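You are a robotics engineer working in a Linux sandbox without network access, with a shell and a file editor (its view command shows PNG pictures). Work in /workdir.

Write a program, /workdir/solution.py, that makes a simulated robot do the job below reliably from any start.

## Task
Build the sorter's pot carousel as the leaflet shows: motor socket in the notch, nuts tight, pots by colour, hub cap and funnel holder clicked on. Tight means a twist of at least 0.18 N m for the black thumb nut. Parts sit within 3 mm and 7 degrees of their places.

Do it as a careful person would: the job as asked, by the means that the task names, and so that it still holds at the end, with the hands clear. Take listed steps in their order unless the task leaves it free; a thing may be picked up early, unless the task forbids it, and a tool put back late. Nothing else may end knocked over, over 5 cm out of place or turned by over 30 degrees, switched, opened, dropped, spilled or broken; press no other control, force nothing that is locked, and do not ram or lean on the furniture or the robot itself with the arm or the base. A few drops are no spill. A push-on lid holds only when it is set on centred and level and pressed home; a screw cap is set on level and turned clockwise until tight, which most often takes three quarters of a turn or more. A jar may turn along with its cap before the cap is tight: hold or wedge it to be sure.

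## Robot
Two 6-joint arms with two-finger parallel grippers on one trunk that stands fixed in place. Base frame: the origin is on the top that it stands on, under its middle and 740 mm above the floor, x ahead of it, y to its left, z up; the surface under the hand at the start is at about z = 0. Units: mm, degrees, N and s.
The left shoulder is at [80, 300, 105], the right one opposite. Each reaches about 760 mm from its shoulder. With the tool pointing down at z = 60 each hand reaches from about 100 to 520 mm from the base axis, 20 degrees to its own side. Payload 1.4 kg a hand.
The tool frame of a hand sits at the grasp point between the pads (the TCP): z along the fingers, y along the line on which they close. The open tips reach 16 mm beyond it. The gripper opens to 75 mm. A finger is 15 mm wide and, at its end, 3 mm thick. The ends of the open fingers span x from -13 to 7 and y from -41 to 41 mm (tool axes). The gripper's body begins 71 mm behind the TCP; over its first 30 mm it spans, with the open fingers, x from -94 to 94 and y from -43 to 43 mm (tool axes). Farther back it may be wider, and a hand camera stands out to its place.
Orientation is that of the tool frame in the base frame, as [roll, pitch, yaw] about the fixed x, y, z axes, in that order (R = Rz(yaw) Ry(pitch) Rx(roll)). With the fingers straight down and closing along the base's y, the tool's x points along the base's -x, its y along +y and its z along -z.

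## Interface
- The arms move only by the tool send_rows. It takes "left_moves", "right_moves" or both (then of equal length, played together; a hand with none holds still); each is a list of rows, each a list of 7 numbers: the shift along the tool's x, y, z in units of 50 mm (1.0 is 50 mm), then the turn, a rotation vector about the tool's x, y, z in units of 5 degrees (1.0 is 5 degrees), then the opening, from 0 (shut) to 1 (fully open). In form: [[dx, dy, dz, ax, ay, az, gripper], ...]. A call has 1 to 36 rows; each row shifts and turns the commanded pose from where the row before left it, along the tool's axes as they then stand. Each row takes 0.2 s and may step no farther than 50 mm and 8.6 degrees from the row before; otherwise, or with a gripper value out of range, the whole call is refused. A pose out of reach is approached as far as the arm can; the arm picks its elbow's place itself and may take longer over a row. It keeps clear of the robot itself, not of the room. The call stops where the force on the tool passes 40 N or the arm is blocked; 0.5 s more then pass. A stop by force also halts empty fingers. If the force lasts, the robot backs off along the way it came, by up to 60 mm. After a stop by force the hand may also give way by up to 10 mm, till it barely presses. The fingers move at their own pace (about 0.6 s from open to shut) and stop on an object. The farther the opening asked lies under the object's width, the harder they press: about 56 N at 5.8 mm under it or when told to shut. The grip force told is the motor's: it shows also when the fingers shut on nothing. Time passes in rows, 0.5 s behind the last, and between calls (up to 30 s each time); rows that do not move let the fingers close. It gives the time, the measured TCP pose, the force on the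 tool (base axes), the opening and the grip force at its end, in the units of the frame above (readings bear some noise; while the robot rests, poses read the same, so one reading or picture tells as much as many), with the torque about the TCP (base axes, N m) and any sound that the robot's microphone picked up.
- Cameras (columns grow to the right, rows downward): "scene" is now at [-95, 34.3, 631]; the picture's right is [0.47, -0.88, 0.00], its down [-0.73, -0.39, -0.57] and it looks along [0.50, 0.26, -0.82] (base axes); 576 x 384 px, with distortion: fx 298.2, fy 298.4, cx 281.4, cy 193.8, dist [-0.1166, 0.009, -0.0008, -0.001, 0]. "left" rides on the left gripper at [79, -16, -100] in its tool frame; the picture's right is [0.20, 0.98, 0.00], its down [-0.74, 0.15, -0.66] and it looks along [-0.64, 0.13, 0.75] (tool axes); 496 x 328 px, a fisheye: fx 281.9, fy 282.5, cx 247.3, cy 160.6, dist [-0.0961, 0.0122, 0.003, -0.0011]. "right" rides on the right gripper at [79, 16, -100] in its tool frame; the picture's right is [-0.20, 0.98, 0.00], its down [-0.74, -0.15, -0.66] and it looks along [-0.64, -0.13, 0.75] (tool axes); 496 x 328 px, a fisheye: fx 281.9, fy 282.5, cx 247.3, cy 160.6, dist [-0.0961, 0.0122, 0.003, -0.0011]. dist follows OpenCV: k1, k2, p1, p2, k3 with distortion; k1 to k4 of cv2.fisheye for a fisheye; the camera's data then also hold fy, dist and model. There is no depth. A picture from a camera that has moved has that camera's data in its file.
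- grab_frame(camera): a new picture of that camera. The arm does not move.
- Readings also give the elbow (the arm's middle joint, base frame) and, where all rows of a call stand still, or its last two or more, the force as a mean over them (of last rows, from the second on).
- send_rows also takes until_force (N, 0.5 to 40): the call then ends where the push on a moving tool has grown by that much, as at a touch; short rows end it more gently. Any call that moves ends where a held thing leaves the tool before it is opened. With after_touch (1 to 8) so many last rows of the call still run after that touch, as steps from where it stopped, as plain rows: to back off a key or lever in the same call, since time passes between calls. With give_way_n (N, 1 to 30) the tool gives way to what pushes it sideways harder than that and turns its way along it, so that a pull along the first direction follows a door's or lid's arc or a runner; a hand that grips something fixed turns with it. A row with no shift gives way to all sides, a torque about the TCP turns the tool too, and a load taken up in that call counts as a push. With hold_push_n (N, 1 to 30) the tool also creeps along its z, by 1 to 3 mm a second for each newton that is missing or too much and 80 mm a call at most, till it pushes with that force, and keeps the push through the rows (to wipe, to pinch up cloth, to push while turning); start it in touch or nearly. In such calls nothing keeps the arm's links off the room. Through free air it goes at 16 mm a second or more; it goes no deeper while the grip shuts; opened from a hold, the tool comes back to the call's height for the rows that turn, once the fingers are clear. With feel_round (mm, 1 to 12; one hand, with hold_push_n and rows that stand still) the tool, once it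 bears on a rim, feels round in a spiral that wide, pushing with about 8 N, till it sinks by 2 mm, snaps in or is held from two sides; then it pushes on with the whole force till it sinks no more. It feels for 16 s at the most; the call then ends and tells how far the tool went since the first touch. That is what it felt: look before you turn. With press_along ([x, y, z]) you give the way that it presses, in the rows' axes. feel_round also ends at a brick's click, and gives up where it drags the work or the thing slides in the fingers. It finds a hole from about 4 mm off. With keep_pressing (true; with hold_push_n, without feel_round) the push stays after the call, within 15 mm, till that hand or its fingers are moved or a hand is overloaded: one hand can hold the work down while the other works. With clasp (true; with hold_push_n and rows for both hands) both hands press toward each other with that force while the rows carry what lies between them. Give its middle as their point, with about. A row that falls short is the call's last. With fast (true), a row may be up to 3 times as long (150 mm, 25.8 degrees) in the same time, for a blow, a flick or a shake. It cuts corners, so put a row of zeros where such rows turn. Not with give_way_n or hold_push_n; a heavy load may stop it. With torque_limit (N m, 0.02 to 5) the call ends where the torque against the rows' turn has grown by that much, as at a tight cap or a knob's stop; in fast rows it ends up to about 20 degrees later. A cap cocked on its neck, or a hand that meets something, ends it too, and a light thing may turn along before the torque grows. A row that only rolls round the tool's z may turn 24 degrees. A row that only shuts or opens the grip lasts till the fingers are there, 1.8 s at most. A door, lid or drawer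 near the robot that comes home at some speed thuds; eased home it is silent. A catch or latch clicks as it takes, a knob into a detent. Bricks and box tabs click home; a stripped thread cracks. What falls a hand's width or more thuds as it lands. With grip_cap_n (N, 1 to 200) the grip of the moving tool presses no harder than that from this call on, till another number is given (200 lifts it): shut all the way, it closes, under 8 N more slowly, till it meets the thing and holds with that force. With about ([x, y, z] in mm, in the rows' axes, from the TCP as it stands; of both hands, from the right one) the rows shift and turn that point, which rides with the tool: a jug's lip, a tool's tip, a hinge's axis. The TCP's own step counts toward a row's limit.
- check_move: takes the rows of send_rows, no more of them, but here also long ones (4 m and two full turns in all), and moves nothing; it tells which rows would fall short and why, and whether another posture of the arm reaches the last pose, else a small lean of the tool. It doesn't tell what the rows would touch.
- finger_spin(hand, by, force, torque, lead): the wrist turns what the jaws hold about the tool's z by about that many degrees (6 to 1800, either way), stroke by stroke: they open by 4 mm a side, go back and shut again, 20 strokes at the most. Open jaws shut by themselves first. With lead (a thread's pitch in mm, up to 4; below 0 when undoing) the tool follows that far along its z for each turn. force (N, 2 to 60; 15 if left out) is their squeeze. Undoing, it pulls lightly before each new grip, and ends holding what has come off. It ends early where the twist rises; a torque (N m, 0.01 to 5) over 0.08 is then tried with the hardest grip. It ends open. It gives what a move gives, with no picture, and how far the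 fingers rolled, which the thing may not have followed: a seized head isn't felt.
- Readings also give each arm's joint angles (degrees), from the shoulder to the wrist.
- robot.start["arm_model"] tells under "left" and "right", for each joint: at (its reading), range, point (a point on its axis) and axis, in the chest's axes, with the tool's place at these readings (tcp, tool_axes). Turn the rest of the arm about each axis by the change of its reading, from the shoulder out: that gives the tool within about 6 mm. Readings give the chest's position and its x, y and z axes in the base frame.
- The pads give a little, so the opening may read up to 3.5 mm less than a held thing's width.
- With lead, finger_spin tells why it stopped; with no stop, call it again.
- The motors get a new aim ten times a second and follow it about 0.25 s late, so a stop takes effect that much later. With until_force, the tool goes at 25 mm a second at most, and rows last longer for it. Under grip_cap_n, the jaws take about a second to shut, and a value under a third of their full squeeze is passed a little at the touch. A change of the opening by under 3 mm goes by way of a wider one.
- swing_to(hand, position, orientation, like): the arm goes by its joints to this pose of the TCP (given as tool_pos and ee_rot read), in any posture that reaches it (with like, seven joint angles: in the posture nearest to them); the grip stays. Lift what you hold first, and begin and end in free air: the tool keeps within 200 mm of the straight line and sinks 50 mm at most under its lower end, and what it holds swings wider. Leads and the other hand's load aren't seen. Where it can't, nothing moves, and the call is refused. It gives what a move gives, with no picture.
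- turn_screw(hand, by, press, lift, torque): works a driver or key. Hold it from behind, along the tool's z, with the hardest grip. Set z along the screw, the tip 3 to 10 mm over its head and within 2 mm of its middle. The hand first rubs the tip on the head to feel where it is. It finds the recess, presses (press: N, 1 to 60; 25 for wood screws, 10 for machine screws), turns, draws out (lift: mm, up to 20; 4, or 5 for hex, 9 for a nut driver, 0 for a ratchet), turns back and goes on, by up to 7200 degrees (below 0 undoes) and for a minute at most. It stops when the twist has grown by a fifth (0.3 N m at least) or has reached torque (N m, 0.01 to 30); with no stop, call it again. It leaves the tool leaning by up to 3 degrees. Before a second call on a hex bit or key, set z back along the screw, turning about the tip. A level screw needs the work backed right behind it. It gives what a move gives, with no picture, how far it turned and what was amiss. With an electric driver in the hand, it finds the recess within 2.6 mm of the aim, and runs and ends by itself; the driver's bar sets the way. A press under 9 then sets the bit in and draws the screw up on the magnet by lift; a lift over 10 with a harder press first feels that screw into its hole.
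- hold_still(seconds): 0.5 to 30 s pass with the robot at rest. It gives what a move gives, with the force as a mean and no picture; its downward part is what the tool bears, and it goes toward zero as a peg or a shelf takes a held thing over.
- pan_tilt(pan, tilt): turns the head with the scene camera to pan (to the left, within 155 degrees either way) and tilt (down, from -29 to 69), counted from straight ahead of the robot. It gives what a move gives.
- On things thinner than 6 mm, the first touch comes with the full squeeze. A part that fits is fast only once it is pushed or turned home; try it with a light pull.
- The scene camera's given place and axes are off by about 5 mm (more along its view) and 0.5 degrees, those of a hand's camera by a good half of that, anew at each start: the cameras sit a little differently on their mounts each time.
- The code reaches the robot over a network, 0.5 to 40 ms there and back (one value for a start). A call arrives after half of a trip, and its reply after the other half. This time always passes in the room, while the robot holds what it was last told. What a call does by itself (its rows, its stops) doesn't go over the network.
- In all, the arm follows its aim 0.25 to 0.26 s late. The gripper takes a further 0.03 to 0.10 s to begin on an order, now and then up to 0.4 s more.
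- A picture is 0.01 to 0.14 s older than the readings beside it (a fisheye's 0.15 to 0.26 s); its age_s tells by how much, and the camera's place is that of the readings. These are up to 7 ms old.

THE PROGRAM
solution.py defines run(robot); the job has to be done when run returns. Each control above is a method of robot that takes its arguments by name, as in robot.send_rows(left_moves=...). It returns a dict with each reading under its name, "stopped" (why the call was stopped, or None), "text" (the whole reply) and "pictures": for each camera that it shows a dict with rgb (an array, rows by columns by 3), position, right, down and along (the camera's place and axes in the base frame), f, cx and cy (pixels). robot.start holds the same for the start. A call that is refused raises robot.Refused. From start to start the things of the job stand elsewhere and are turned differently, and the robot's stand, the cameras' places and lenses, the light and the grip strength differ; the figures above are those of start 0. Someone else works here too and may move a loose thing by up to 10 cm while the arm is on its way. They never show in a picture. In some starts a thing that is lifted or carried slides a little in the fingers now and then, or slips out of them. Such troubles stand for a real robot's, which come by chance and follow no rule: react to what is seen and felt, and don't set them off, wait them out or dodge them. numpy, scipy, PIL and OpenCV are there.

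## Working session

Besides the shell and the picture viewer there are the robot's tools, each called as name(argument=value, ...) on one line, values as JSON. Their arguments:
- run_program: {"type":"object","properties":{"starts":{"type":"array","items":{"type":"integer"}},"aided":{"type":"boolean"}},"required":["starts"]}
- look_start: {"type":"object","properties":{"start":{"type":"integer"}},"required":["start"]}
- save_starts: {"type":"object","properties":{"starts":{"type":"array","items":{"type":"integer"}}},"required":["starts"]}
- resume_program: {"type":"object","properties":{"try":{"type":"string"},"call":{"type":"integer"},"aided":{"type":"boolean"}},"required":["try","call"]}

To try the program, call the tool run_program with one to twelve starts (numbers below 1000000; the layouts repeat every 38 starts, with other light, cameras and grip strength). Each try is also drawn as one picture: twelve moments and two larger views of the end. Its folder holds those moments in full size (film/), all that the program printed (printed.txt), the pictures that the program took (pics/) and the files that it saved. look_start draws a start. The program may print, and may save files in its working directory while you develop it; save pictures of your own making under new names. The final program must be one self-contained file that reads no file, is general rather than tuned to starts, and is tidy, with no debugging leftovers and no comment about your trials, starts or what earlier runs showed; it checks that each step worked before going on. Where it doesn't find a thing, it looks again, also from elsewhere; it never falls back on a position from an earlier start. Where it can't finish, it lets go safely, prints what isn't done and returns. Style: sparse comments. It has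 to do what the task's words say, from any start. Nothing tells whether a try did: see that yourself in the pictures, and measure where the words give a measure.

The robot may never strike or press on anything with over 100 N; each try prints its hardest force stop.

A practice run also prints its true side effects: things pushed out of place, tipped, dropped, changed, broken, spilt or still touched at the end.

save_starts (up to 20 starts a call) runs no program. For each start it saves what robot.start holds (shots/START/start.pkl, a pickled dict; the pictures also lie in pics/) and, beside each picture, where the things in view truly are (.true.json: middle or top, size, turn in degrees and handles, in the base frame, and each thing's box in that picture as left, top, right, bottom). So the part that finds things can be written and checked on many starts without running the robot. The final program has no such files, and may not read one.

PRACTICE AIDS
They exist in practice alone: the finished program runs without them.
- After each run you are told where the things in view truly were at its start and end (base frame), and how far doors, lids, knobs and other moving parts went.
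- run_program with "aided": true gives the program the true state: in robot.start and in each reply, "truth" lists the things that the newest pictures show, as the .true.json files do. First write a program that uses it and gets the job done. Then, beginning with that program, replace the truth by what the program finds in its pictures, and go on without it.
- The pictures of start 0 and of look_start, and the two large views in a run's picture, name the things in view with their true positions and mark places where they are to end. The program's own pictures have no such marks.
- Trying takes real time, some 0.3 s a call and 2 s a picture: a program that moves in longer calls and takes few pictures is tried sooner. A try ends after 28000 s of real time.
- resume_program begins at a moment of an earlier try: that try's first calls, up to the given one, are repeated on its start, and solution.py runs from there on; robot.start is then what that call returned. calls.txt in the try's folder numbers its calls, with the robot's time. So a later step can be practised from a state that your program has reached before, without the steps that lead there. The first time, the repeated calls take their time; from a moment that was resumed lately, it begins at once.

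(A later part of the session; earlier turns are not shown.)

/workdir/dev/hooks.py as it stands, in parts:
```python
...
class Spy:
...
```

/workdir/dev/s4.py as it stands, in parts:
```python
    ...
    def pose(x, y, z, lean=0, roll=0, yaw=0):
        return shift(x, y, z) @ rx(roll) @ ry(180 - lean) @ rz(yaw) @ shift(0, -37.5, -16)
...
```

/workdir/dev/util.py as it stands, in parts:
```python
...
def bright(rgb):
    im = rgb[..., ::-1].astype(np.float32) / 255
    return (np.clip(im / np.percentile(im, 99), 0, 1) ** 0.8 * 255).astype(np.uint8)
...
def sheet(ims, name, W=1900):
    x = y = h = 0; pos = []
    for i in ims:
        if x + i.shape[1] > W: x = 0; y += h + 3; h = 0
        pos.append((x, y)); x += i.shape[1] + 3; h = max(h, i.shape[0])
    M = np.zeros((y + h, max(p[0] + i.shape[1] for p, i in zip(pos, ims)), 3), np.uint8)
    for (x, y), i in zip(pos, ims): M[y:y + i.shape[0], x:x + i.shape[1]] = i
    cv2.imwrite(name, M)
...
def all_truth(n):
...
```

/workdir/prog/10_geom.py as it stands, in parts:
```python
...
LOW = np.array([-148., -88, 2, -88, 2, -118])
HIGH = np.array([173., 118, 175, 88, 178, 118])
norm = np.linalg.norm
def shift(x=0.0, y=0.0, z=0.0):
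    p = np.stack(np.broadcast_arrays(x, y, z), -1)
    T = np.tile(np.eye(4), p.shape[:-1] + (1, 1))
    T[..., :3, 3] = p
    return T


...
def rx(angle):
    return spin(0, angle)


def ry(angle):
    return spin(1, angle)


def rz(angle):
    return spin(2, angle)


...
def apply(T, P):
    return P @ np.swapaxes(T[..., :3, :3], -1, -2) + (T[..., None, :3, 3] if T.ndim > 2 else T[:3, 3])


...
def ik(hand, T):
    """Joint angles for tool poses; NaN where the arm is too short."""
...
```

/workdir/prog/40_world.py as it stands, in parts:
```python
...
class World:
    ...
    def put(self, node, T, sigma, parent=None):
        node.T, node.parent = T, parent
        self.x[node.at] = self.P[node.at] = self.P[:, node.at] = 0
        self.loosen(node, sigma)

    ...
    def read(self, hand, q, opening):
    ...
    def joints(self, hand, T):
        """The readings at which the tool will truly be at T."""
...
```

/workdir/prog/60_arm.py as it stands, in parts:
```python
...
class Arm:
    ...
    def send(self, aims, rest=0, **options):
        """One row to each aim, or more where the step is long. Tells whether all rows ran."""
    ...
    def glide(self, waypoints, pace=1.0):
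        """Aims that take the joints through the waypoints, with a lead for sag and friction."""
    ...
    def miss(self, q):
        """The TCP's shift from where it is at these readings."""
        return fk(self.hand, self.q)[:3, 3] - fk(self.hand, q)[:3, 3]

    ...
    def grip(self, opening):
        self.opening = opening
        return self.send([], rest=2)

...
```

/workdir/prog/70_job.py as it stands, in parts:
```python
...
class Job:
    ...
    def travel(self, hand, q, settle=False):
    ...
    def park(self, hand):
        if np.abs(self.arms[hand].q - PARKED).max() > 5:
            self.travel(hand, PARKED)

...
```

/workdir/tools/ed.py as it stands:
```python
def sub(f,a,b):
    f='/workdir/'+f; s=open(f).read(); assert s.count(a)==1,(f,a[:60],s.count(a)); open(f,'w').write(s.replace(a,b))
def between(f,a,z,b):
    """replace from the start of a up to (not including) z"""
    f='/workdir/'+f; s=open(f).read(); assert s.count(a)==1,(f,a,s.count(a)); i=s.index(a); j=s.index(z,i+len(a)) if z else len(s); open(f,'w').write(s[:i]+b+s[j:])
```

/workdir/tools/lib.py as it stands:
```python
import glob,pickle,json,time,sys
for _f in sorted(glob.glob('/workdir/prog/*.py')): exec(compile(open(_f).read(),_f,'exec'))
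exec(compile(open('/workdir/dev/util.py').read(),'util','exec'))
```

run_program(starts=[38,39,43], aided=true)

```text
start 38: the program ran to its end; ended at 14 s after 12 calls; force stops 1, the hardest at 46 N; side effects: club tee is still touched; picture: runs/021_start38/film.png
truly, at the start (base frame, mm): carousel base middle [245.0, 356.0, 94.0], turned 94.0 degrees; stepper motor middle [241.0, 148.0, 53.0], turned -57.0 degrees; motor plate middle [342.0, 102.0, 15.0], turned -90.0 degrees; turntable middle [388.0, 675.0, 15.0], turned -90.0 degrees; red sorting pot middle [251.0, 582.0, 22.0], turned -65.0 degrees; yellow sorting pot middle [402.0, 547.0, 22.0], turned 9.0 degrees; green sorting pot middle [248.0, 731.0, 22.0], turned -90.0 degrees; blue sorting pot middle [121.0, 500.0, 18.0], turned -23.0 degrees; feed funnel middle [438.0, -21.0, 31.0], turned -90.0 degrees; black thumb nut middle [100.0, 163.0, 7.0], turned 168.0 degrees; black thumb nut middle [258.0, -47.0, 11.0], turned 119.0 degrees; hub cap middle [468.0, 442.0, 8.0], turned 155.0 degrees; funnel holder middle [435.0, 97.0, 14.0], turned -90.0 degrees; teal club t-shirt middle [345.0, -241.0, 37.0], its own corners (two of the hem, then the upper outer ends) [[412.0, -248.0, 6.0], [336.0, -265.0, 6.0], [315.0, -144.0, 5.0], [392.0, -316.0, 7.0]], the middle of its top edge [238.0, -192.0, 6.0], 18% lying open; shirt basket middle [340.0, -232.0, 40.0], turned 180.0 degrees; carousel leaflet middle [612.0, 340.0, 133.0], turned -88.0 degrees
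truly, at the end (base frame, mm): carousel base middle [245.0, 356.0, 94.0], turned 94.0 degrees; stepper motor middle [241.0, 148.0, 53.0], turned -57.0 degrees; motor plate middle [342.0, 102.0, 15.0], turned -90.0 degrees; turntable middle [388.0, 675.0, 15.0], turned -90.0 degrees; red sorting pot middle [251.0, 582.0, 22.0], turned -65.0 degrees; yellow sorting pot middle [402.0, 547.0, 22.0], turned 9.0 degrees; green sorting pot middle [248.0, 731.0, 22.0], turned -90.0 degrees; blue sorting pot middle [121.0, 500.0, 18.0], turned -23.0 degrees; feed funnel middle [438.0, -21.0, 31.0], turned -90.0 degrees; black thumb nut middle [100.0, 163.0, 7.0], turned 168.0 degrees; black thumb nut middle [258.0, -47.0, 11.0], turned 119.0 degrees; hub cap middle [468.0, 442.0, 8.0], turned 155.0 degrees; funnel holder middle [435.0, 97.0, 14.0], turned -90.0 degrees; teal club t-shirt middle [354.0, -232.0, 46.0], its own corners (two of the hem, then the upper outer ends) [[415.0, -228.0, 6.0], [328.0, -234.0, 9.0], [298.0, -125.0, 5.0], [392.0, -299.0, 8.0]], the middle of its top edge [216.0, -202.0, 6.0], 19% lying open; shirt basket middle [340.0, -232.0, 40.0], turned -180.0 degrees; carousel leaflet middle [612.0, 340.0, 133.0], turned -88.0 degrees
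down [390.2, -273.6, 30.2] [0.2, -3.5, 21.7] 2.6 None
open [394.5, -252.1, 30.9] [0.6, -3.7, 17.4] 74.8 None
spread14,-25 top 133.0 tip [ 396. -247.  122.] [347.0, -236.0, 38.0] t 6.8 160
STOP stopped in row 7 (right hand): the force on the tool passed its limit at 46 N (the readings are from after the stop); the commanded pose is now the measured one  row 7 (right hand): the force on the tool passed its limit at 46 N (the readings are from after the stop); the commanded pose is now the measured one
down [379.6, -264.5, 35.3] [-0.2, -1.2, 4.2] 8.4 stopped in row 7 (right hand): the force on the tool passed its limit at 46 N (the reading
open [379.5, -231.8, 38.4] [-1.1, -1.7, 1.9] 74.8 None
spread14,-40 top 162.0 tip [ 403. -255.  149.] [354.0, -232.0, 46.0] t 13.8 290

start 39: the program ran to its end; ended at 14 s after 12 calls; force stops 1, the hardest at 46 N; side effects: club tee is still touched; picture: runs/021_start39/film.png
truly, at the start (base frame, mm): carousel base middle [345.0, 348.0, 94.0], turned 79.0 degrees; stepper motor middle [160.0, 125.0, 49.0], turned 114.0 degrees; motor plate middle [342.0, 102.0, 15.0], turned -90.0 degrees; turntable middle [388.0, 675.0, 15.0], turned -90.0 degrees; red sorting pot middle [98.0, 489.0, 18.0], turned -164.0 degrees; yellow sorting pot middle [358.0, 533.0, 22.0], turned -90.0 degrees; green sorting pot middle [122.0, 650.0, 18.0], turned -41.0 degrees; blue sorting pot middle [280.0, 529.0, 22.0], turned -32.0 degrees; feed funnel middle [438.0, -21.0, 31.0], turned -90.0 degrees; black thumb nut middle [187.0, 19.0, 7.0], turned -146.0 degrees; black thumb nut middle [311.0, -43.0, 11.0], turned 42.0 degrees; hub cap middle [475.0, 450.0, 8.0], turned -128.0 degrees; funnel holder middle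 [435.0, 96.0, 14.0], turned -90.0 degrees; teal club t-shirt middle [345.0, -242.0, 37.0], its own corners (two of the hem, then the upper outer ends) [[412.0, -249.0, 6.0], [336.0, -265.0, 6.0], [315.0, -144.0, 5.0], [392.0, -316.0, 7.0]], the middle of its top edge [238.0, -192.0, 6.0], 18% lying open; shirt basket middle [340.0, -232.0, 40.0], turned 180.0 degrees; carousel leaflet middle [606.0, 318.0, 133.0], turned -90.0 degrees
truly, at the end (base frame, mm): carousel base middle [345.0, 348.0, 94.0], turned 79.0 degrees; stepper motor middle [160.0, 125.0, 49.0], turned 114.0 degrees; motor plate middle [342.0, 102.0, 15.0], turned -90.0 degrees; turntable middle [388.0, 675.0, 15.0], turned -90.0 degrees; red sorting pot middle [98.0, 489.0, 18.0], turned -164.0 degrees; yellow sorting pot middle [358.0, 533.0, 22.0], turned -90.0 degrees; green sorting pot middle [122.0, 650.0, 18.0], turned -41.0 degrees; blue sorting pot middle [280.0, 529.0, 22.0], turned -32.0 degrees; feed funnel middle [438.0, -21.0, 31.0], turned -90.0 degrees; black thumb nut middle [187.0, 19.0, 7.0], turned -146.0 degrees; black thumb nut middle [311.0, -43.0, 11.0], turned 42.0 degrees; hub cap middle [475.0, 450.0, 8.0], turned -128.0 degrees; funnel holder middle [435.0, 96.0, 14.0], turned -90.0 degrees; teal club t-shirt middle [346.0, -220.0, 43.0], its own corners (two of the hem, then the upper outer ends) [[407.0, -189.0, 5.0], [333.0, -209.0, 6.0], [294.0, -119.0, 5.0], [388.0, -284.0, 6.0]], the middle of its top edge [213.0, -192.0, 6.0], 20% lying open; shirt basket middle [340.0, -232.0, 40.0], turned -180.0 degrees; carousel leaflet middle [606.0, 318.0, 133.0], turned -90.0 degrees
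down [388.8, -275.4, 29.1] [0.2, -3.1, 21.9] 1.7 None
open [393.9, -248.2, 30.8] [-1.5, -3.9, 17.7] 74.6 None
spread14,-25 top 137.0 tip [ 402. -250.  123.] [344.0, -227.0, 38.0] t 7.0 147
STOP stopped in row 7 (right hand): the force on the tool passed its limit at 46 N (the readings are from after the stop); the commanded pose is now the measured one  row 7 (right hand): the force on the tool passed its limit at 46 N (the readings are from after the stop); the commanded pose is now the measured one
down [373.7, -265.0, 31.7] [-1.0, -1.0, 4.1] 1.7 stopped in row 7 (right hand): the force on the tool passed its limit at 46 N (the reading
open [376.3, -233.2, 36.5] [-1.2, -0.6, 3.1] 74.9 None
spread14,-40 top 162.0 tip [ 402. -258.  148.] [346.0, -220.0, 43.0] t 14.4 248

start 43: the program ran to its end; ended at 14 s after 12 calls; force stops 1, the hardest at 46 N; side effects: club tee is still touched; picture: runs/021_start43/film.png
truly, at the start (base frame, mm): carousel base middle [284.0, 332.0, 94.0], turned -160.0 degrees; stepper motor middle [149.0, 124.0, 49.0], turned -7.0 degrees; motor plate middle [342.0, 102.0, 15.0], turned -90.0 degrees; turntable middle [388.0, 675.0, 15.0], turned -90.0 degrees; red sorting pot middle [186.0, 662.0, 18.0], turned -18.0 degrees; yellow sorting pot middle [380.0, 546.0, 22.0], turned -81.0 degrees; green sorting pot middle [76.0, 706.0, 18.0], turned 144.0 degrees; blue sorting pot middle [103.0, 467.0, 18.0], turned 36.0 degrees; feed funnel middle [398.0, -56.0, 27.0], turned -79.0 degrees; black thumb nut middle [226.0, 43.0, 11.0], turned -151.0 degrees; black thumb nut middle [325.0, -26.0, 11.0], turned -48.0 degrees; hub cap middle [467.0, 445.0, 8.0], turned 126.0 degrees; funnel holder middle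 [433.0, 39.0, 14.0], turned 149.0 degrees; teal club t-shirt middle [343.0, -243.0, 37.0], its own corners (two of the hem, then the upper outer ends) [[412.0, -247.0, 6.0], [336.0, -265.0, 5.0], [315.0, -144.0, 5.0], [392.0, -315.0, 7.0]], the middle of its top edge [238.0, -191.0, 6.0], 18% lying open; shirt basket middle [340.0, -232.0, 40.0], turned 180.0 degrees; carousel leaflet middle [615.0, 301.0, 133.0], turned -89.0 degrees
truly, at the end (base frame, mm): carousel base middle [284.0, 332.0, 94.0], turned -160.0 degrees; stepper motor middle [149.0, 124.0, 49.0], turned -7.0 degrees; motor plate middle [342.0, 102.0, 15.0], turned -90.0 degrees; turntable middle [388.0, 675.0, 15.0], turned -90.0 degrees; red sorting pot middle [186.0, 662.0, 18.0], turned -18.0 degrees; yellow sorting pot middle [380.0, 546.0, 22.0], turned -81.0 degrees; green sorting pot middle [76.0, 706.0, 18.0], turned 144.0 degrees; blue sorting pot middle [103.0, 467.0, 18.0], turned 36.0 degrees; feed funnel middle [398.0, -56.0, 27.0], turned -79.0 degrees; black thumb nut middle [226.0, 43.0, 11.0], turned -151.0 degrees; black thumb nut middle [325.0, -26.0, 11.0], turned -48.0 degrees; hub cap middle [467.0, 445.0, 8.0], turned 126.0 degrees; funnel holder middle [433.0, 39.0, 14.0], turned 149.0 degrees; teal club t-shirt middle [344.0, -215.0, 41.0], its own corners (two of the hem, then the upper outer ends) [[405.0, -196.0, 6.0], [326.0, -212.0, 6.0], [305.0, -118.0, 5.0], [385.0, -284.0, 6.0]], the middle of its top edge [209.0, -184.0, 6.0], 20% lying open; shirt basket middle [340.0, -232.0, 40.0], turned -180.0 degrees; carousel leaflet middle [615.0, 301.0, 133.0], turned -89.0 degrees
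down [388.3, -273.0, 29.5] [-0.3, -2.9, 21.4] 1.9 None
open [394.7, -249.8, 30.2] [0.1, -3.4, 17.7] 74.9 None
spread14,-25 top 125.0 tip [ 401. -251.  122.] [343.0, -232.0, 34.0] t 6.9 119
STOP stopped in row 7 (right hand): the force on the tool passed its limit at 46 N (the readings are from after the stop); the commanded pose is now the measured one  row 7 (right hand): the force on the tool passed its limit at 46 N (the readings are from after the stop); the commanded pose is now the measured one
down [373.3, -262.7, 35.3] [-0.8, -0.2, 4.9] 0.8 stopped in row 7 (right hand): the force on the tool passed its limit at 46 N (the reading
open [374.5, -233.4, 37.0] [-1.2, -1.5, 1.3] 74.9 None
spread14,-40 top 154.0 tip [ 404. -254.  149.] [344.0, -215.0, 41.0] t 14.1 224
```

```bash
cd /workdir
cat > dev/s5.py <<'E'
def run(robot):
    job = Job(Spy(robot)); w = job.world; R = job.robot; t0 = time.time()
    bx = int([t for t in robot.start['truth'] if t['name'] == 'carousel base'][0]['centre'][0])
    for k, T in all_truth({245: 0, 345: 1, 342: 2, 284: 5, 233: 6}[bx]).items(): w.put(w.parts[k], T, (2, 2, .3, .1, .1, 2))
    L, A = job.arms['left'], job.arms['right']
    def say(tag):
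        r = R.grab_frame(camera='scene'); s = [t for t in r['truth'] if 'shirt' in t['name'] and 'top_z' in t]
        print(tag, s and (s[0]['top_z'], s[0]['centre']), 'L', w.pose('left')[:3, 3].round(), round(w.opening['left'], 1), L.reply['left_wrist_force'], 'R', w.pose('right')[:3, 3].round(), A.reply['right_wrist_force'], int(time.time() - t0))
    S = np.array([365., -245, 215])
    right = shift(*S) @ rx(25) @ ry(180 - 25) @ shift(0, -37.5, -16)
    az = np.degrees(np.arctan2(S[1] - 300, S[0] - 60))
    left = shift(*S) @ shift(0, 0, -58) @ rz(az) @ ry(180 - 72) @ shift(0, 0, 8)
    R.pan_tilt(pan=-25, tilt=50)
    job.travel('left', w.joints('left', shift(0, 0, 30) @ left @ shift(0, 0, -110)))
    A.send(A.glide([w.joints('right', right)]), rest=1); say('hung')
    L.send(L.glide([w.joints('left', left)]), rest=1); R.grab_frame(camera='left'); say('round')
    L.grip(0); say('shut')
    A.send(A.glide([w.joints('right', shift(20, -60, 60) @ right)]), rest=1); say('pull1')
    A.send(A.glide([w.joints('right', shift(40, -120, 110) @ right @ ry(-15))]), rest=1); say('pull2')
    low = shift(385, -255, 100) @ rz(az) @ ry(180 - 48)
    L.send(L.glide([w.joints('left', low)]), rest=1); L.grip(75); say('open')
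    L.send(L.glide([w.joints('left', shift(0, 0, 90) @ low @ shift(0, 0, -60))]), rest=1); say('away')
E
./mk hooks s5; python3 - <<'E'
exec(open('/workdir/tools/lib.py').read())
S = np.array([365., -245, 215])
right = shift(*S) @ rx(25) @ ry(180 - 25) @ shift(0, -37.5, -16)
az = np.degrees(np.arctan2(S[1] - 300, S[0] - 60))
left = shift(*S) @ shift(0, 0, -58) @ rz(az) @ ry(180 - 72) @ shift(0, 0, 8)
low = shift(385, -255, 100) @ rz(az) @ ry(180 - 48)
for T in (right,shift(20, -60, 60) @ right,shift(40, -120, 110) @ right @ ry(-15)): print(ik('right',T))
for T in (shift(0, 0, 30) @ left @ shift(0, 0, -110),left,low,shift(0, 0, 90) @ low @ shift(0, 0, -60)): print(ik('left',T))
E
```

```text
1618 solution.py
[-11.95  -3.83  92.46  69.24  62.47  -0.83]
[-22.06  12.05  59.78  91.38  59.09 -11.76]
[-32.81  16.58  44.54  91.16  51.65 -13.78]
[ 60.77   9.19 101.64  -2.83  90.    -0.  ]
[60.77 34.67 80.88 -7.55 90.   -0.  ]
[59.46 59.65 31.5  40.86 89.03 -0.88]
[59.34   nan   nan   nan 88.94 -0.96]
```

```bash
cd /workdir && python3 - <<'E'
exec(open('tools/ed.py').read())
sub('dev/s5.py',"shift(20, -60, 60) @ right)","shift(20, -60, 60) @ right @ ry(-15))")
sub('dev/s5.py',"shift(40, -120, 110) @ right @ ry(-15))","shift(40, -120, 110) @ right @ ry(-28))")
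sub('dev/s5.py',"shift(385, -255, 100) @ rz(az) @ ry(180 - 48)","shift(375, -255, 105) @ rz(az) @ ry(180 - 55)")
sub('dev/s5.py',"shift(0, 0, 90) @ low @ shift(0, 0, -60))","shift(0, 0, 60) @ low @ shift(0, 0, -90) @ ry(-10))")
exec(open('/workdir/tools/lib.py').read())
S = np.array([365., -245, 215])
right = shift(*S) @ rx(25) @ ry(180 - 25) @ shift(0, -37.5, -16)
az = np.degrees(np.arctan2(S[1] - 300, S[0] - 60))
low = shift(375, -255, 105) @ rz(az) @ ry(180 - 55)
for T in (shift(20, -60, 60) @ right@ ry(-15),shift(40, -120, 110) @ right @ ry(-28)): print(ik('right',T))
for T in (low,shift(0, 0, 60) @ low @ shift(0, 0, -90) @ ry(-10)): print(ik('left',T))
E
./mk hooks s5
```

```text
[-24.35  -4.31  82.94  68.3   55.95  -4.73]
[-34.98  -0.8   73.54  64.26  48.22  -5.27]
[60.35 47.39 57.49 20.12 89.66 -0.24]
[60.26 20.62 81.79 12.58 89.54 -0.22]
1618 solution.py
```

run_program(starts=[38,39,43], aided=true)

```text
start 38: the program ran to its end; ended at 23 s after 19 calls; force stops 0; side effects: club tee was pushed out of place; club tee is still touched; picture: runs/022_start38/film.png
truly, at the start (base frame, mm): carousel base middle [245.0, 356.0, 94.0], turned 94.0 degrees; stepper motor middle [241.0, 148.0, 53.0], turned -57.0 degrees; motor plate middle [342.0, 102.0, 15.0], turned -90.0 degrees; turntable middle [388.0, 675.0, 15.0], turned -90.0 degrees; red sorting pot middle [251.0, 582.0, 22.0], turned -65.0 degrees; yellow sorting pot middle [402.0, 547.0, 22.0], turned 9.0 degrees; green sorting pot middle [248.0, 731.0, 22.0], turned -90.0 degrees; blue sorting pot middle [121.0, 500.0, 18.0], turned -23.0 degrees; feed funnel middle [438.0, -21.0, 31.0], turned -90.0 degrees; black thumb nut middle [100.0, 163.0, 7.0], turned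 168.0 degrees; black thumb nut middle [258.0, -47.0, 11.0], turned 119.0 degrees; hub cap middle [468.0, 442.0, 8.0], turned 155.0 degrees; funnel holder middle [435.0, 97.0, 14.0], turned -90.0 degrees; teal club t-shirt middle [345.0, -241.0, 37.0], its own corners (two of the hem, then the upper outer ends) [[412.0, -248.0, 6.0], [336.0, -265.0, 6.0], [315.0, -144.0, 5.0], [392.0, -316.0, 7.0]], the middle of its top edge [238.0, -192.0, 6.0], 18% lying open; shirt basket middle [340.0, -232.0, 40.0], turned 180.0 degrees; carousel leaflet middle [612.0, 340.0, 133.0], turned -88.0 degrees
truly, at the end (base frame, mm): carousel base middle [245.0, 356.0, 94.0], turned 94.0 degrees; stepper motor middle [241.0, 148.0, 53.0], turned -57.0 degrees; motor plate middle [342.0, 102.0, 15.0], turned -90.0 degrees; turntable middle [388.0, 675.0, 15.0], turned -90.0 degrees; red sorting pot middle [251.0, 582.0, 22.0], turned -65.0 degrees; yellow sorting pot middle [402.0, 547.0, 22.0], turned 9.0 degrees; blue sorting pot middle [121.0, 500.0, 18.0], turned -23.0 degrees; feed funnel middle [438.0, -21.0, 31.0], turned -90.0 degrees; black thumb nut middle [100.0, 163.0, 7.0], turned 168.0 degrees; black thumb nut middle [258.0, -47.0, 11.0], turned 119.0 degrees; funnel holder middle [435.0, 97.0, 14.0], turned -90.0 degrees; teal club t-shirt middle [389.0, -319.0, 129.0], its own corners (two of the hem, then the upper outer ends) [[420.0, -253.0, 28.0], [401.0, -311.0, 76.0], [347.0, -311.0, 24.0], [447.0, -322.0, 8.0]], the middle of its top edge [341.0, -287.0, 43.0], 10% lying open; shirt basket middle [340.0, -232.0, 40.0], turned 180.0 degrees; white motor tray middle [350.0, 67.0, 20.0], turned -90.0 degrees
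hung (217.0, [345.0, -245.0, 67.0]) L [ 318. -161.  214.] 75.1 [3.5, -3.4, 1.8] R [ 358. -287.  209.] [2.8, -0.2, 1.7] 81
round (216.0, [355.0, -255.0, 67.0]) L [ 370. -250.  160.] 75.1 [-2.2, 4.3, -0.4] R [ 358. -287.  209.] [2.8, -0.2, 1.7] 100
shut (216.0, [358.0, -254.0, 70.0]) L [ 366. -254.  161.] 12.5 [-2.0, 2.7, 1.0] R [ 361. -286.  210.] [2.8, -0.2, 1.7] 135
pull1 (271.0, [367.0, -289.0, 110.0]) L [ 361. -279.  215.] 11.9 [-2.0, 2.7, 1.0] R [ 351. -304.  257.] [-2.9, 14.4, -9.7] 156
pull2 (305.0, [372.0, -295.0, 145.0]) L [ 362. -285.  248.] 7.5 [-2.0, 2.7, 1.0] R [ 367. -356.  293.] [-4.7, 15.4, -11.5] 190
   STOP 15 send_rows stopped in row 9 (left hand): the arm was blocked; the commanded pose is now the measured one
   TEXT 15 send_rows stops so far: 1 | stopped in row 9 (left hand): the arm was blocked; the commanded pose is now the measured one
   TEXT 16 send_rows stops so far: 1
open (301.0, [387.0, -319.0, 129.0]) L [ 371. -304.  243.] 75.1 [-0.1, 0.0, -1.0] R [ 372. -368.  290.] [-4.7, 15.4, -11.5] 265
   TEXT 18 send_rows stops so far: 1
away (301.0, [389.0, -319.0, 129.0]) L [ 339. -187.  206.] 75.1 [2.6, -5.9, 1.8] R [ 372. -368.  290.] [-4.7, 15.4, -11.5] 282

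start 39: the program ran to its end; ended at 23 s after 19 calls; force stops 0; side effects: club tee was pushed out of place; club tee is still touched; picture: runs/022_start39/film.png
truly, at the start (base frame, mm): carousel base middle [345.0, 348.0, 94.0], turned 79.0 degrees; stepper motor middle [160.0, 125.0, 49.0], turned 114.0 degrees; motor plate middle [342.0, 102.0, 15.0], turned -90.0 degrees; turntable middle [388.0, 675.0, 15.0], turned -90.0 degrees; red sorting pot middle [98.0, 489.0, 18.0], turned -164.0 degrees; yellow sorting pot middle [358.0, 533.0, 22.0], turned -90.0 degrees; green sorting pot middle [122.0, 650.0, 18.0], turned -41.0 degrees; blue sorting pot middle [280.0, 529.0, 22.0], turned -32.0 degrees; feed funnel middle [438.0, -21.0, 31.0], turned -90.0 degrees; black thumb nut middle [187.0, 19.0, 7.0], turned -146.0 degrees; black thumb nut middle [311.0, -43.0, 11.0], turned 42.0 degrees; hub cap middle [475.0, 450.0, 8.0], turned -128.0 degrees; funnel holder middle [435.0, 96.0, 14.0], turned -90.0 degrees; teal club t-shirt middle [345.0, -242.0, 37.0], its own corners (two of the hem, then the upper outer ends) [[412.0, -249.0, 6.0], [336.0, -265.0, 6.0], [315.0, -144.0, 5.0], [392.0, -316.0, 7.0]], the middle of its top edge [238.0, -192.0, 6.0], 18% lying open; shirt basket middle [340.0, -232.0, 40.0], turned 180.0 degrees; carousel leaflet middle [606.0, 318.0, 133.0], turned -90.0 degrees
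truly, at the end (base frame, mm): carousel base middle [345.0, 348.0, 94.0], turned 79.0 degrees; stepper motor middle [160.0, 125.0, 49.0], turned 114.0 degrees; motor plate middle [342.0, 102.0, 15.0], turned -90.0 degrees; turntable middle [388.0, 675.0, 15.0], turned -90.0 degrees; yellow sorting pot middle [358.0, 533.0, 22.0], turned -90.0 degrees; blue sorting pot middle [280.0, 529.0, 22.0], turned -32.0 degrees; feed funnel middle [438.0, -21.0, 31.0], turned -90.0 degrees; black thumb nut middle [187.0, 19.0, 7.0], turned -146.0 degrees; black thumb nut middle [311.0, -43.0, 11.0], turned 42.0 degrees; funnel holder middle [435.0, 96.0, 14.0], turned -90.0 degrees; teal club t-shirt middle [395.0, -320.0, 137.0], its own corners (two of the hem, then the upper outer ends) [[412.0, -263.0, 49.0], [392.0, -321.0, 89.0], [329.0, -280.0, 39.0], [490.0, -292.0, 5.0]], the middle of its top edge [348.0, -355.0, 32.0], 11% lying open; shirt basket middle [340.0, -232.0, 40.0], turned 180.0 degrees; white motor tray middle [350.0, 67.0, 20.0], turned -90.0 degrees
hung (222.0, [344.0, -245.0, 68.0]) L [ 317. -161.  210.] 74.9 [2.3, -2.2, 1.5] R [ 357. -286.  208.] [3.2, 0.3, 1.7] 115
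round (218.0, [360.0, -260.0, 69.0]) L [ 370. -252.  162.] 74.9 [-2.3, 5.5, 0.0] R [ 357. -287.  208.] [3.2, 0.3, 1.7] 137
shut (219.0, [361.0, -259.0, 71.0]) L [ 361. -258.  160.] 8.2 [-3.0, 2.2, 0.4] R [ 366. -288.  210.] [3.2, 0.3, 1.7] 167
pull1 (267.0, [375.0, -280.0, 104.0]) L [ 364. -274.  204.] 8.2 [-3.0, 2.2, 0.4] R [ 368. -337.  255.] [-2.2, 7.7, -8.1] 192
pull2 (311.0, [384.0, -297.0, 149.0]) L [ 363. -284.  250.] 8.2 [-3.0, 2.2, 0.4] R [ 379. -371.  293.] [-3.0, 15.2, -13.0] 223
   STOP 15 send_rows stopped in row 9 (left hand): the arm was blocked; the commanded pose is now the measured one
   TEXT 15 send_rows stops so far: 1 | stopped in row 9 (left hand): the arm was blocked; the commanded pose is now the measured one
   TEXT 16 send_rows stops so far: 1
open (309.0, [394.0, -320.0, 137.0]) L [ 368. -303.  249.] 74.9 [-1.2, 0.4, -0.5] R [ 381. -381.  291.] [-3.0, 15.2, -13.0] 295
   TEXT 18 send_rows stops so far: 1
away (310.0, [395.0, -320.0, 137.0]) L [ 336. -183.  202.] 74.9 [-0.8, 0.6, -1.2] R [ 381. -381.  292.] [-3.0, 15.2, -13.0] 330

start 43: the program ran to its end; ended at 23 s after 19 calls; force stops 0; side effects: club tee was pushed out of place; club tee is still touched; picture: runs/022_start43/film.png
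truly, at the start (base frame, mm): carousel base middle [284.0, 332.0, 94.0], turned -160.0 degrees; stepper motor middle [149.0, 124.0, 49.0], turned -7.0 degrees; motor plate middle [342.0, 102.0, 15.0], turned -90.0 degrees; turntable middle [388.0, 675.0, 15.0], turned -90.0 degrees; red sorting pot middle [186.0, 662.0, 18.0], turned -18.0 degrees; yellow sorting pot middle [380.0, 546.0, 22.0], turned -81.0 degrees; green sorting pot middle [76.0, 706.0, 18.0], turned 144.0 degrees; blue sorting pot middle [103.0, 467.0, 18.0], turned 36.0 degrees; feed funnel middle [398.0, -56.0, 27.0], turned -79.0 degrees; black thumb nut middle [226.0, 43.0, 11.0], turned -151.0 degrees; black thumb nut middle [325.0, -26.0, 11.0], turned -48.0 degrees; hub cap middle [467.0, 445.0, 8.0], turned 126.0 degrees; funnel holder middle [433.0, 39.0, 14.0], turned 149.0 degrees; teal club t-shirt middle [343.0, -243.0, 37.0], its own corners (two of the hem, then the upper outer ends) [[412.0, -247.0, 6.0], [336.0, -265.0, 5.0], [315.0, -144.0, 5.0], [392.0, -315.0, 7.0]], the middle of its top edge [238.0, -191.0, 6.0], 18% lying open; shirt basket middle [340.0, -232.0, 40.0], turned 180.0 degrees; carousel leaflet middle [615.0, 301.0, 133.0], turned -89.0 degrees
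truly, at the end (base frame, mm): carousel base middle [284.0, 332.0, 94.0], turned -160.0 degrees; stepper motor middle [149.0, 124.0, 49.0], turned -7.0 degrees; motor plate middle [342.0, 102.0, 15.0], turned -90.0 degrees; feed funnel middle [398.0, -56.0, 27.0], turned -79.0 degrees; black thumb nut middle [226.0, 43.0, 11.0], turned -151.0 degrees; black thumb nut middle [325.0, -26.0, 11.0], turned -48.0 degrees; funnel holder middle [433.0, 39.0, 14.0], turned 149.0 degrees; teal club t-shirt middle [374.0, -315.0, 129.0], its own corners (two of the hem, then the upper outer ends) [[398.0, -261.0, 34.0], [388.0, -334.0, 88.0], [312.0, -255.0, 38.0], [441.0, -337.0, 8.0]], the middle of its top edge [298.0, -320.0, 24.0], 11% lying open; shirt basket middle [340.0, -232.0, 40.0], turned 180.0 degrees; white motor tray middle [350.0, 67.0, 20.0], turned -90.0 degrees
hung (215.0, [341.0, -247.0, 62.0]) L [ 317. -161.  216.] 75.0 [2.3, -0.6, 1.2] R [ 356. -288.  210.] [2.5, -0.7, 2.2] 102
round (215.0, [342.0, -247.0, 62.0]) L [ 366. -250.  156.] 75.0 [-2.9, 5.0, -1.7] R [ 356. -288.  210.] [2.5, -0.7, 2.2] 121
shut (218.0, [345.0, -246.0, 64.0]) L [ 369. -251.  158.] 8.5 [1.8, 5.0, 0.0] R [ 355. -287.  209.] [2.5, -0.7, 2.2] 161
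pull1 (280.0, [357.0, -276.0, 110.0]) L [ 369. -275.  218.] 8.6 [1.8, 5.0, 0.0] R [ 351. -308.  262.] [-3.6, 12.6, -8.5] 202
pull2 (310.0, [357.0, -280.0, 145.0]) L [ 368. -282.  252.] 7.5 [1.8, 5.0, 0.0] R [ 359. -344.  292.] [-8.3, 19.4, -14.3] 245
   STOP 15 send_rows stopped in row 9 (left hand): the arm was blocked; the commanded pose is now the measured one
   TEXT 15 send_rows stops so far: 1 | stopped in row 9 (left hand): the arm was blocked; the commanded pose is now the measured one
   TEXT 16 send_rows stops so far: 1
open (308.0, [374.0, -316.0, 129.0]) L [ 376. -304.  243.] 74.9 [-3.1, 4.5, -2.4] R [ 364. -361.  292.] [-8.3, 19.4, -14.3] 311
   TEXT 18 send_rows stops so far: 1
away (308.0, [374.0, -315.0, 129.0]) L [ 340. -186.  210.] 74.9 [2.6, -4.3, 1.3] R [ 364. -361.  292.] [-8.3, 19.4, -14.3] 335
```

```bash
cd /workdir && ls runs/022_start38/pics runs/022_start38/film | tr '\n' ' '; cat > /tmp/a.py <<'E'
exec(open('/workdir/tools/lib.py').read())
ims=[]
for s in (38,39,43):
    f=[f for f in sorted(glob.glob(f'runs/022_start{s}/pics/*_left.png'))][-1]
    ims.append(cv2.resize(bright(cv2.imread(f)[...,::-1]),None,fx=1.25,fy=1.25,interpolation=cv2.INTER_CUBIC))
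for s in (38,39,43):
    f=[f for f in sorted(glob.glob(f'runs/022_start{s}/pics/*_scene.png'))]
    for g in (f[1],f[5]): ims.append(cv2.resize(bright(cv2.imread(g)[...,::-1])[40:240,240:440],None,fx=3,fy=3,interpolation=cv2.INTER_CUBIC))
sheet(ims,'view/a.png',1900)
E
python3 /tmp/a.py
```

```text
runs/022_start38/film: 00_0s.png 01_8s.png 02_10s.png 03_10s.png 04_12s.png 05_14s.png 06_15s.png 07_17s.png 08_21s.png 09_21s.png 10_23s.png 11_23s.png  runs/022_start38/pics: 000_left.json 000_left.png 000_right.json 000_right.png 000_scene.json 000_scene.png 006_scene.json 006_scene.png 008_left.json 008_left.png 009_scene.json 009_scene.png 011_scene.json 011_scene.png 013_scene.json 013_scene.png 015_scene.json 015_scene.png 018_scene.json 018_scene.png 020_scene.json 020_scene.png 
```

View /workdir/view/a.png

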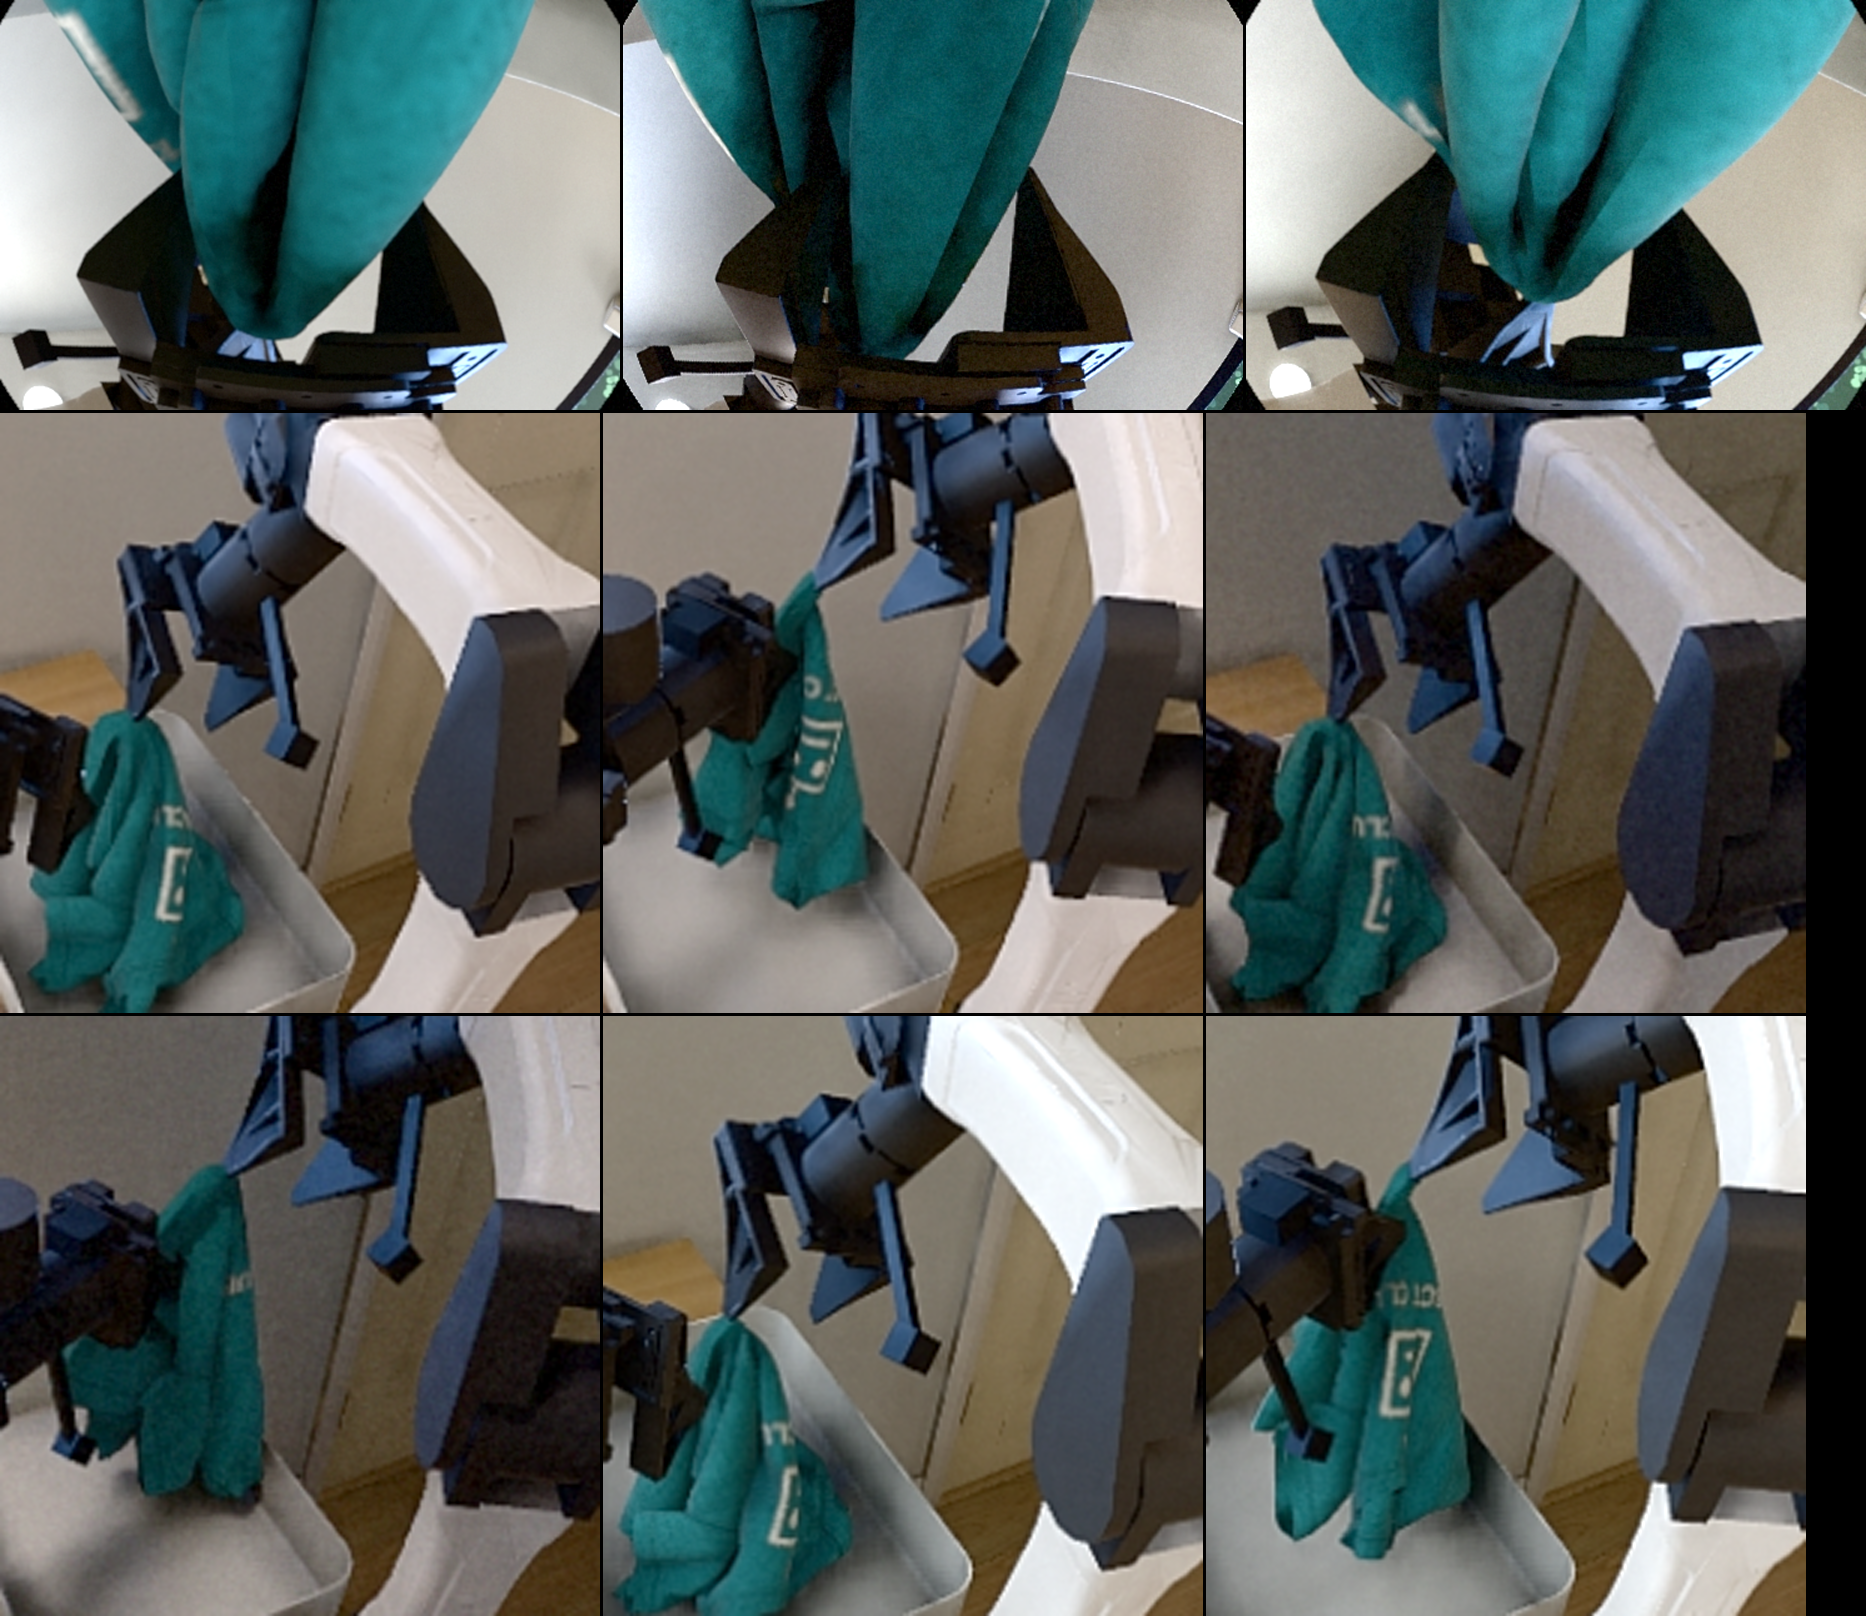

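```bash
cd /workdir
cat > dev/s6.py <<'E'
def run(robot):
    job = Job(Spy(robot)); w = job.world; R = job.robot; t0 = time.time()
    bx = int([t for t in robot.start['truth'] if t['name'] == 'carousel base'][0]['centre'][0])
    lay = {245: 0, 345: 1, 342: 2, 284: 5, 233: 6}[bx]
    for k, T in all_truth(lay).items(): w.put(w.parts[k], T, (2, 2, .3, .1, .1, 2))
    L, A = job.arms['left'], job.arms['right']
    if lay == 2:
        job.park('left'); return
    S = np.array([365., -245, 215]); az = np.degrees(np.arctan2(S[1] - 300, S[0] - 60)); d = np.array([np.cos(np.radians(az)), np.sin(np.radians(az)), 0])
    def P(p, lean=25, roll=25, yaw=0): return shift(*p) @ rx(roll) @ ry(180 - lean) @ rz(yaw) @ shift(0, -37.5, -16)
    left = shift(*S) @ shift(0, 0, -58) @ rz(az) @ ry(180 - 72) @ shift(0, 0, 8)
    job.travel('left', w.joints('left', shift(0, 0, 30) @ left @ shift(0, 0, -110)))
    A.send(A.glide([w.joints('right', P(S))]), rest=1)
    L.send(L.glide([w.joints('left', left)]), rest=1); L.grip(0)
    def state(tag):
        tip = apply(w.pose('right'), np.array([0, 37.5, 16.])); gap = norm(tip - w.pose('left')[:3, 3])
        print(tag, 'gap', round(gap), 'Ldev', round(norm(L.miss(L.aim))), 'Rdev', round(norm(A.miss(A.aim))), 'F', round(norm(A.reply['right_wrist_force'])), A.reply['time'], int(time.time() - t0))
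        if gap > 125: print('FREE'); raise Trouble
    def to(tag, *poses):
        A.send(A.glide([np.clip(w.joints('right', T), LOW + 2, HIGH - 2) for T in poses], 1.3), rest=1); state(tag)
    def snap(): A.opening = 0; A.send([], rest=1); A.opening = 75; A.send([], rest=1); state('  snap')
    up = S + (20, -85, 85)
    try:
        if lay == 0:
            to('pull', P(up, 45))
            for k in range(4): snap()
            to('tw', P(up, 45, 25, 45), P(up, 45, 25, 90)); snap(); snap()
            to('tw', P(up, 45), P(up, 45, 25, -45), P(up, 45, 25, -90)); snap(); snap()
        if lay == 1:
            far = S + d * 170 + (0, 0, -30)
            to('side', P(S + d * 60, 20, 0), P(far, 20, 0)); snap(); snap()
            to('tw', P(far, 20, 0, 45), P(far, 20, 0, 90)); snap(); snap()
            to('tw', P(far, 20, 0), P(far, 20, 0, -45), P(far, 20, 0, -90)); snap(); snap()
        if lay == 5:
            for k in (100, 150, 200, 250):
                to(f'axial{k}', P(S + (-0.1 * k, -k, -20), 15, 55))
            snap(); snap()
    except Trouble: pass
E
./mk hooks s6; python3 - <<'E'
exec(open('/workdir/tools/lib.py').read())
S = np.array([365., -245, 215]); az = np.degrees(np.arctan2(S[1] - 300, S[0] - 60)); d = np.array([np.cos(np.radians(az)), np.sin(np.radians(az)), 0])
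def P(p, lean=25, roll=25, yaw=0): return shift(*p) @ rx(roll) @ ry(180 - lean) @ rz(yaw) @ shift(0, -37.5, -16)
up = S + (20, -85, 85);far = S + d * 170 + (0, 0, -30)
for T in (P(up,45),P(up,45,25,90),P(up,45,25,-90),P(S+d*60,20,0),P(far,20,0),P(far,20,0,90),P(far,20,0,-90),*[P(S + (-0.1*k, -k, -20), 15, 55) for k in (100,250)]): print(ik('right',T))
E
```

```text
1634 solution.py
[-30.08  -4.79  79.85  69.14  52.19  -6.97]
[-33.71 -20.99 105.18  62.43  50.13  79.19]
[-14.07 -10.04  77.89  68.41  62.5  -82.36]
[-6.35  8.87 70.26 80.98 87.83 -5.97]
[-19.62  25.37  55.58  80.13  83.4  -18.52]
[-25.31   6.57  86.57  68.65  81.59  66.04]
[ -7.79  17.8   66.89  75.47  87.34 -97.32]
[-37.16  28.19  75.45 102.49  38.1  -42.21]
[-53.35    nan    nan    nan  47.16 -62.17]
```

```bash
cd /workdir && python3 - <<'E'
exec(open('tools/ed.py').read())
sub('dev/s6.py',"P(S + (-0.1 * k, -k, -20), 15, 55)","P(S + (-0.1 * k, -k, -0.1 * k), 50, 40)")
exec(open('/workdir/tools/lib.py').read())
S = np.array([365., -245, 215])
def P(p, lean=25, roll=25, yaw=0): return shift(*p) @ rx(roll) @ ry(180 - lean) @ rz(yaw) @ shift(0, -37.5, -16)
for k in (100,150,200,250): print(ik('right',P(S + (-0.1 * k, -k, -0.1 * k), 50, 40)))
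E
./mk hooks s6
```

```text
[-42.91 -12.72 116.87  46.25  34.49  -7.82]
[-51.02  -2.43 107.77  56.58  31.2  -21.5 ]
[-57.32   8.63  96.53  67.23  29.79 -33.64]
[-62.26  20.28  82.84  77.95  29.5  -43.62]
1634 solution.py
```

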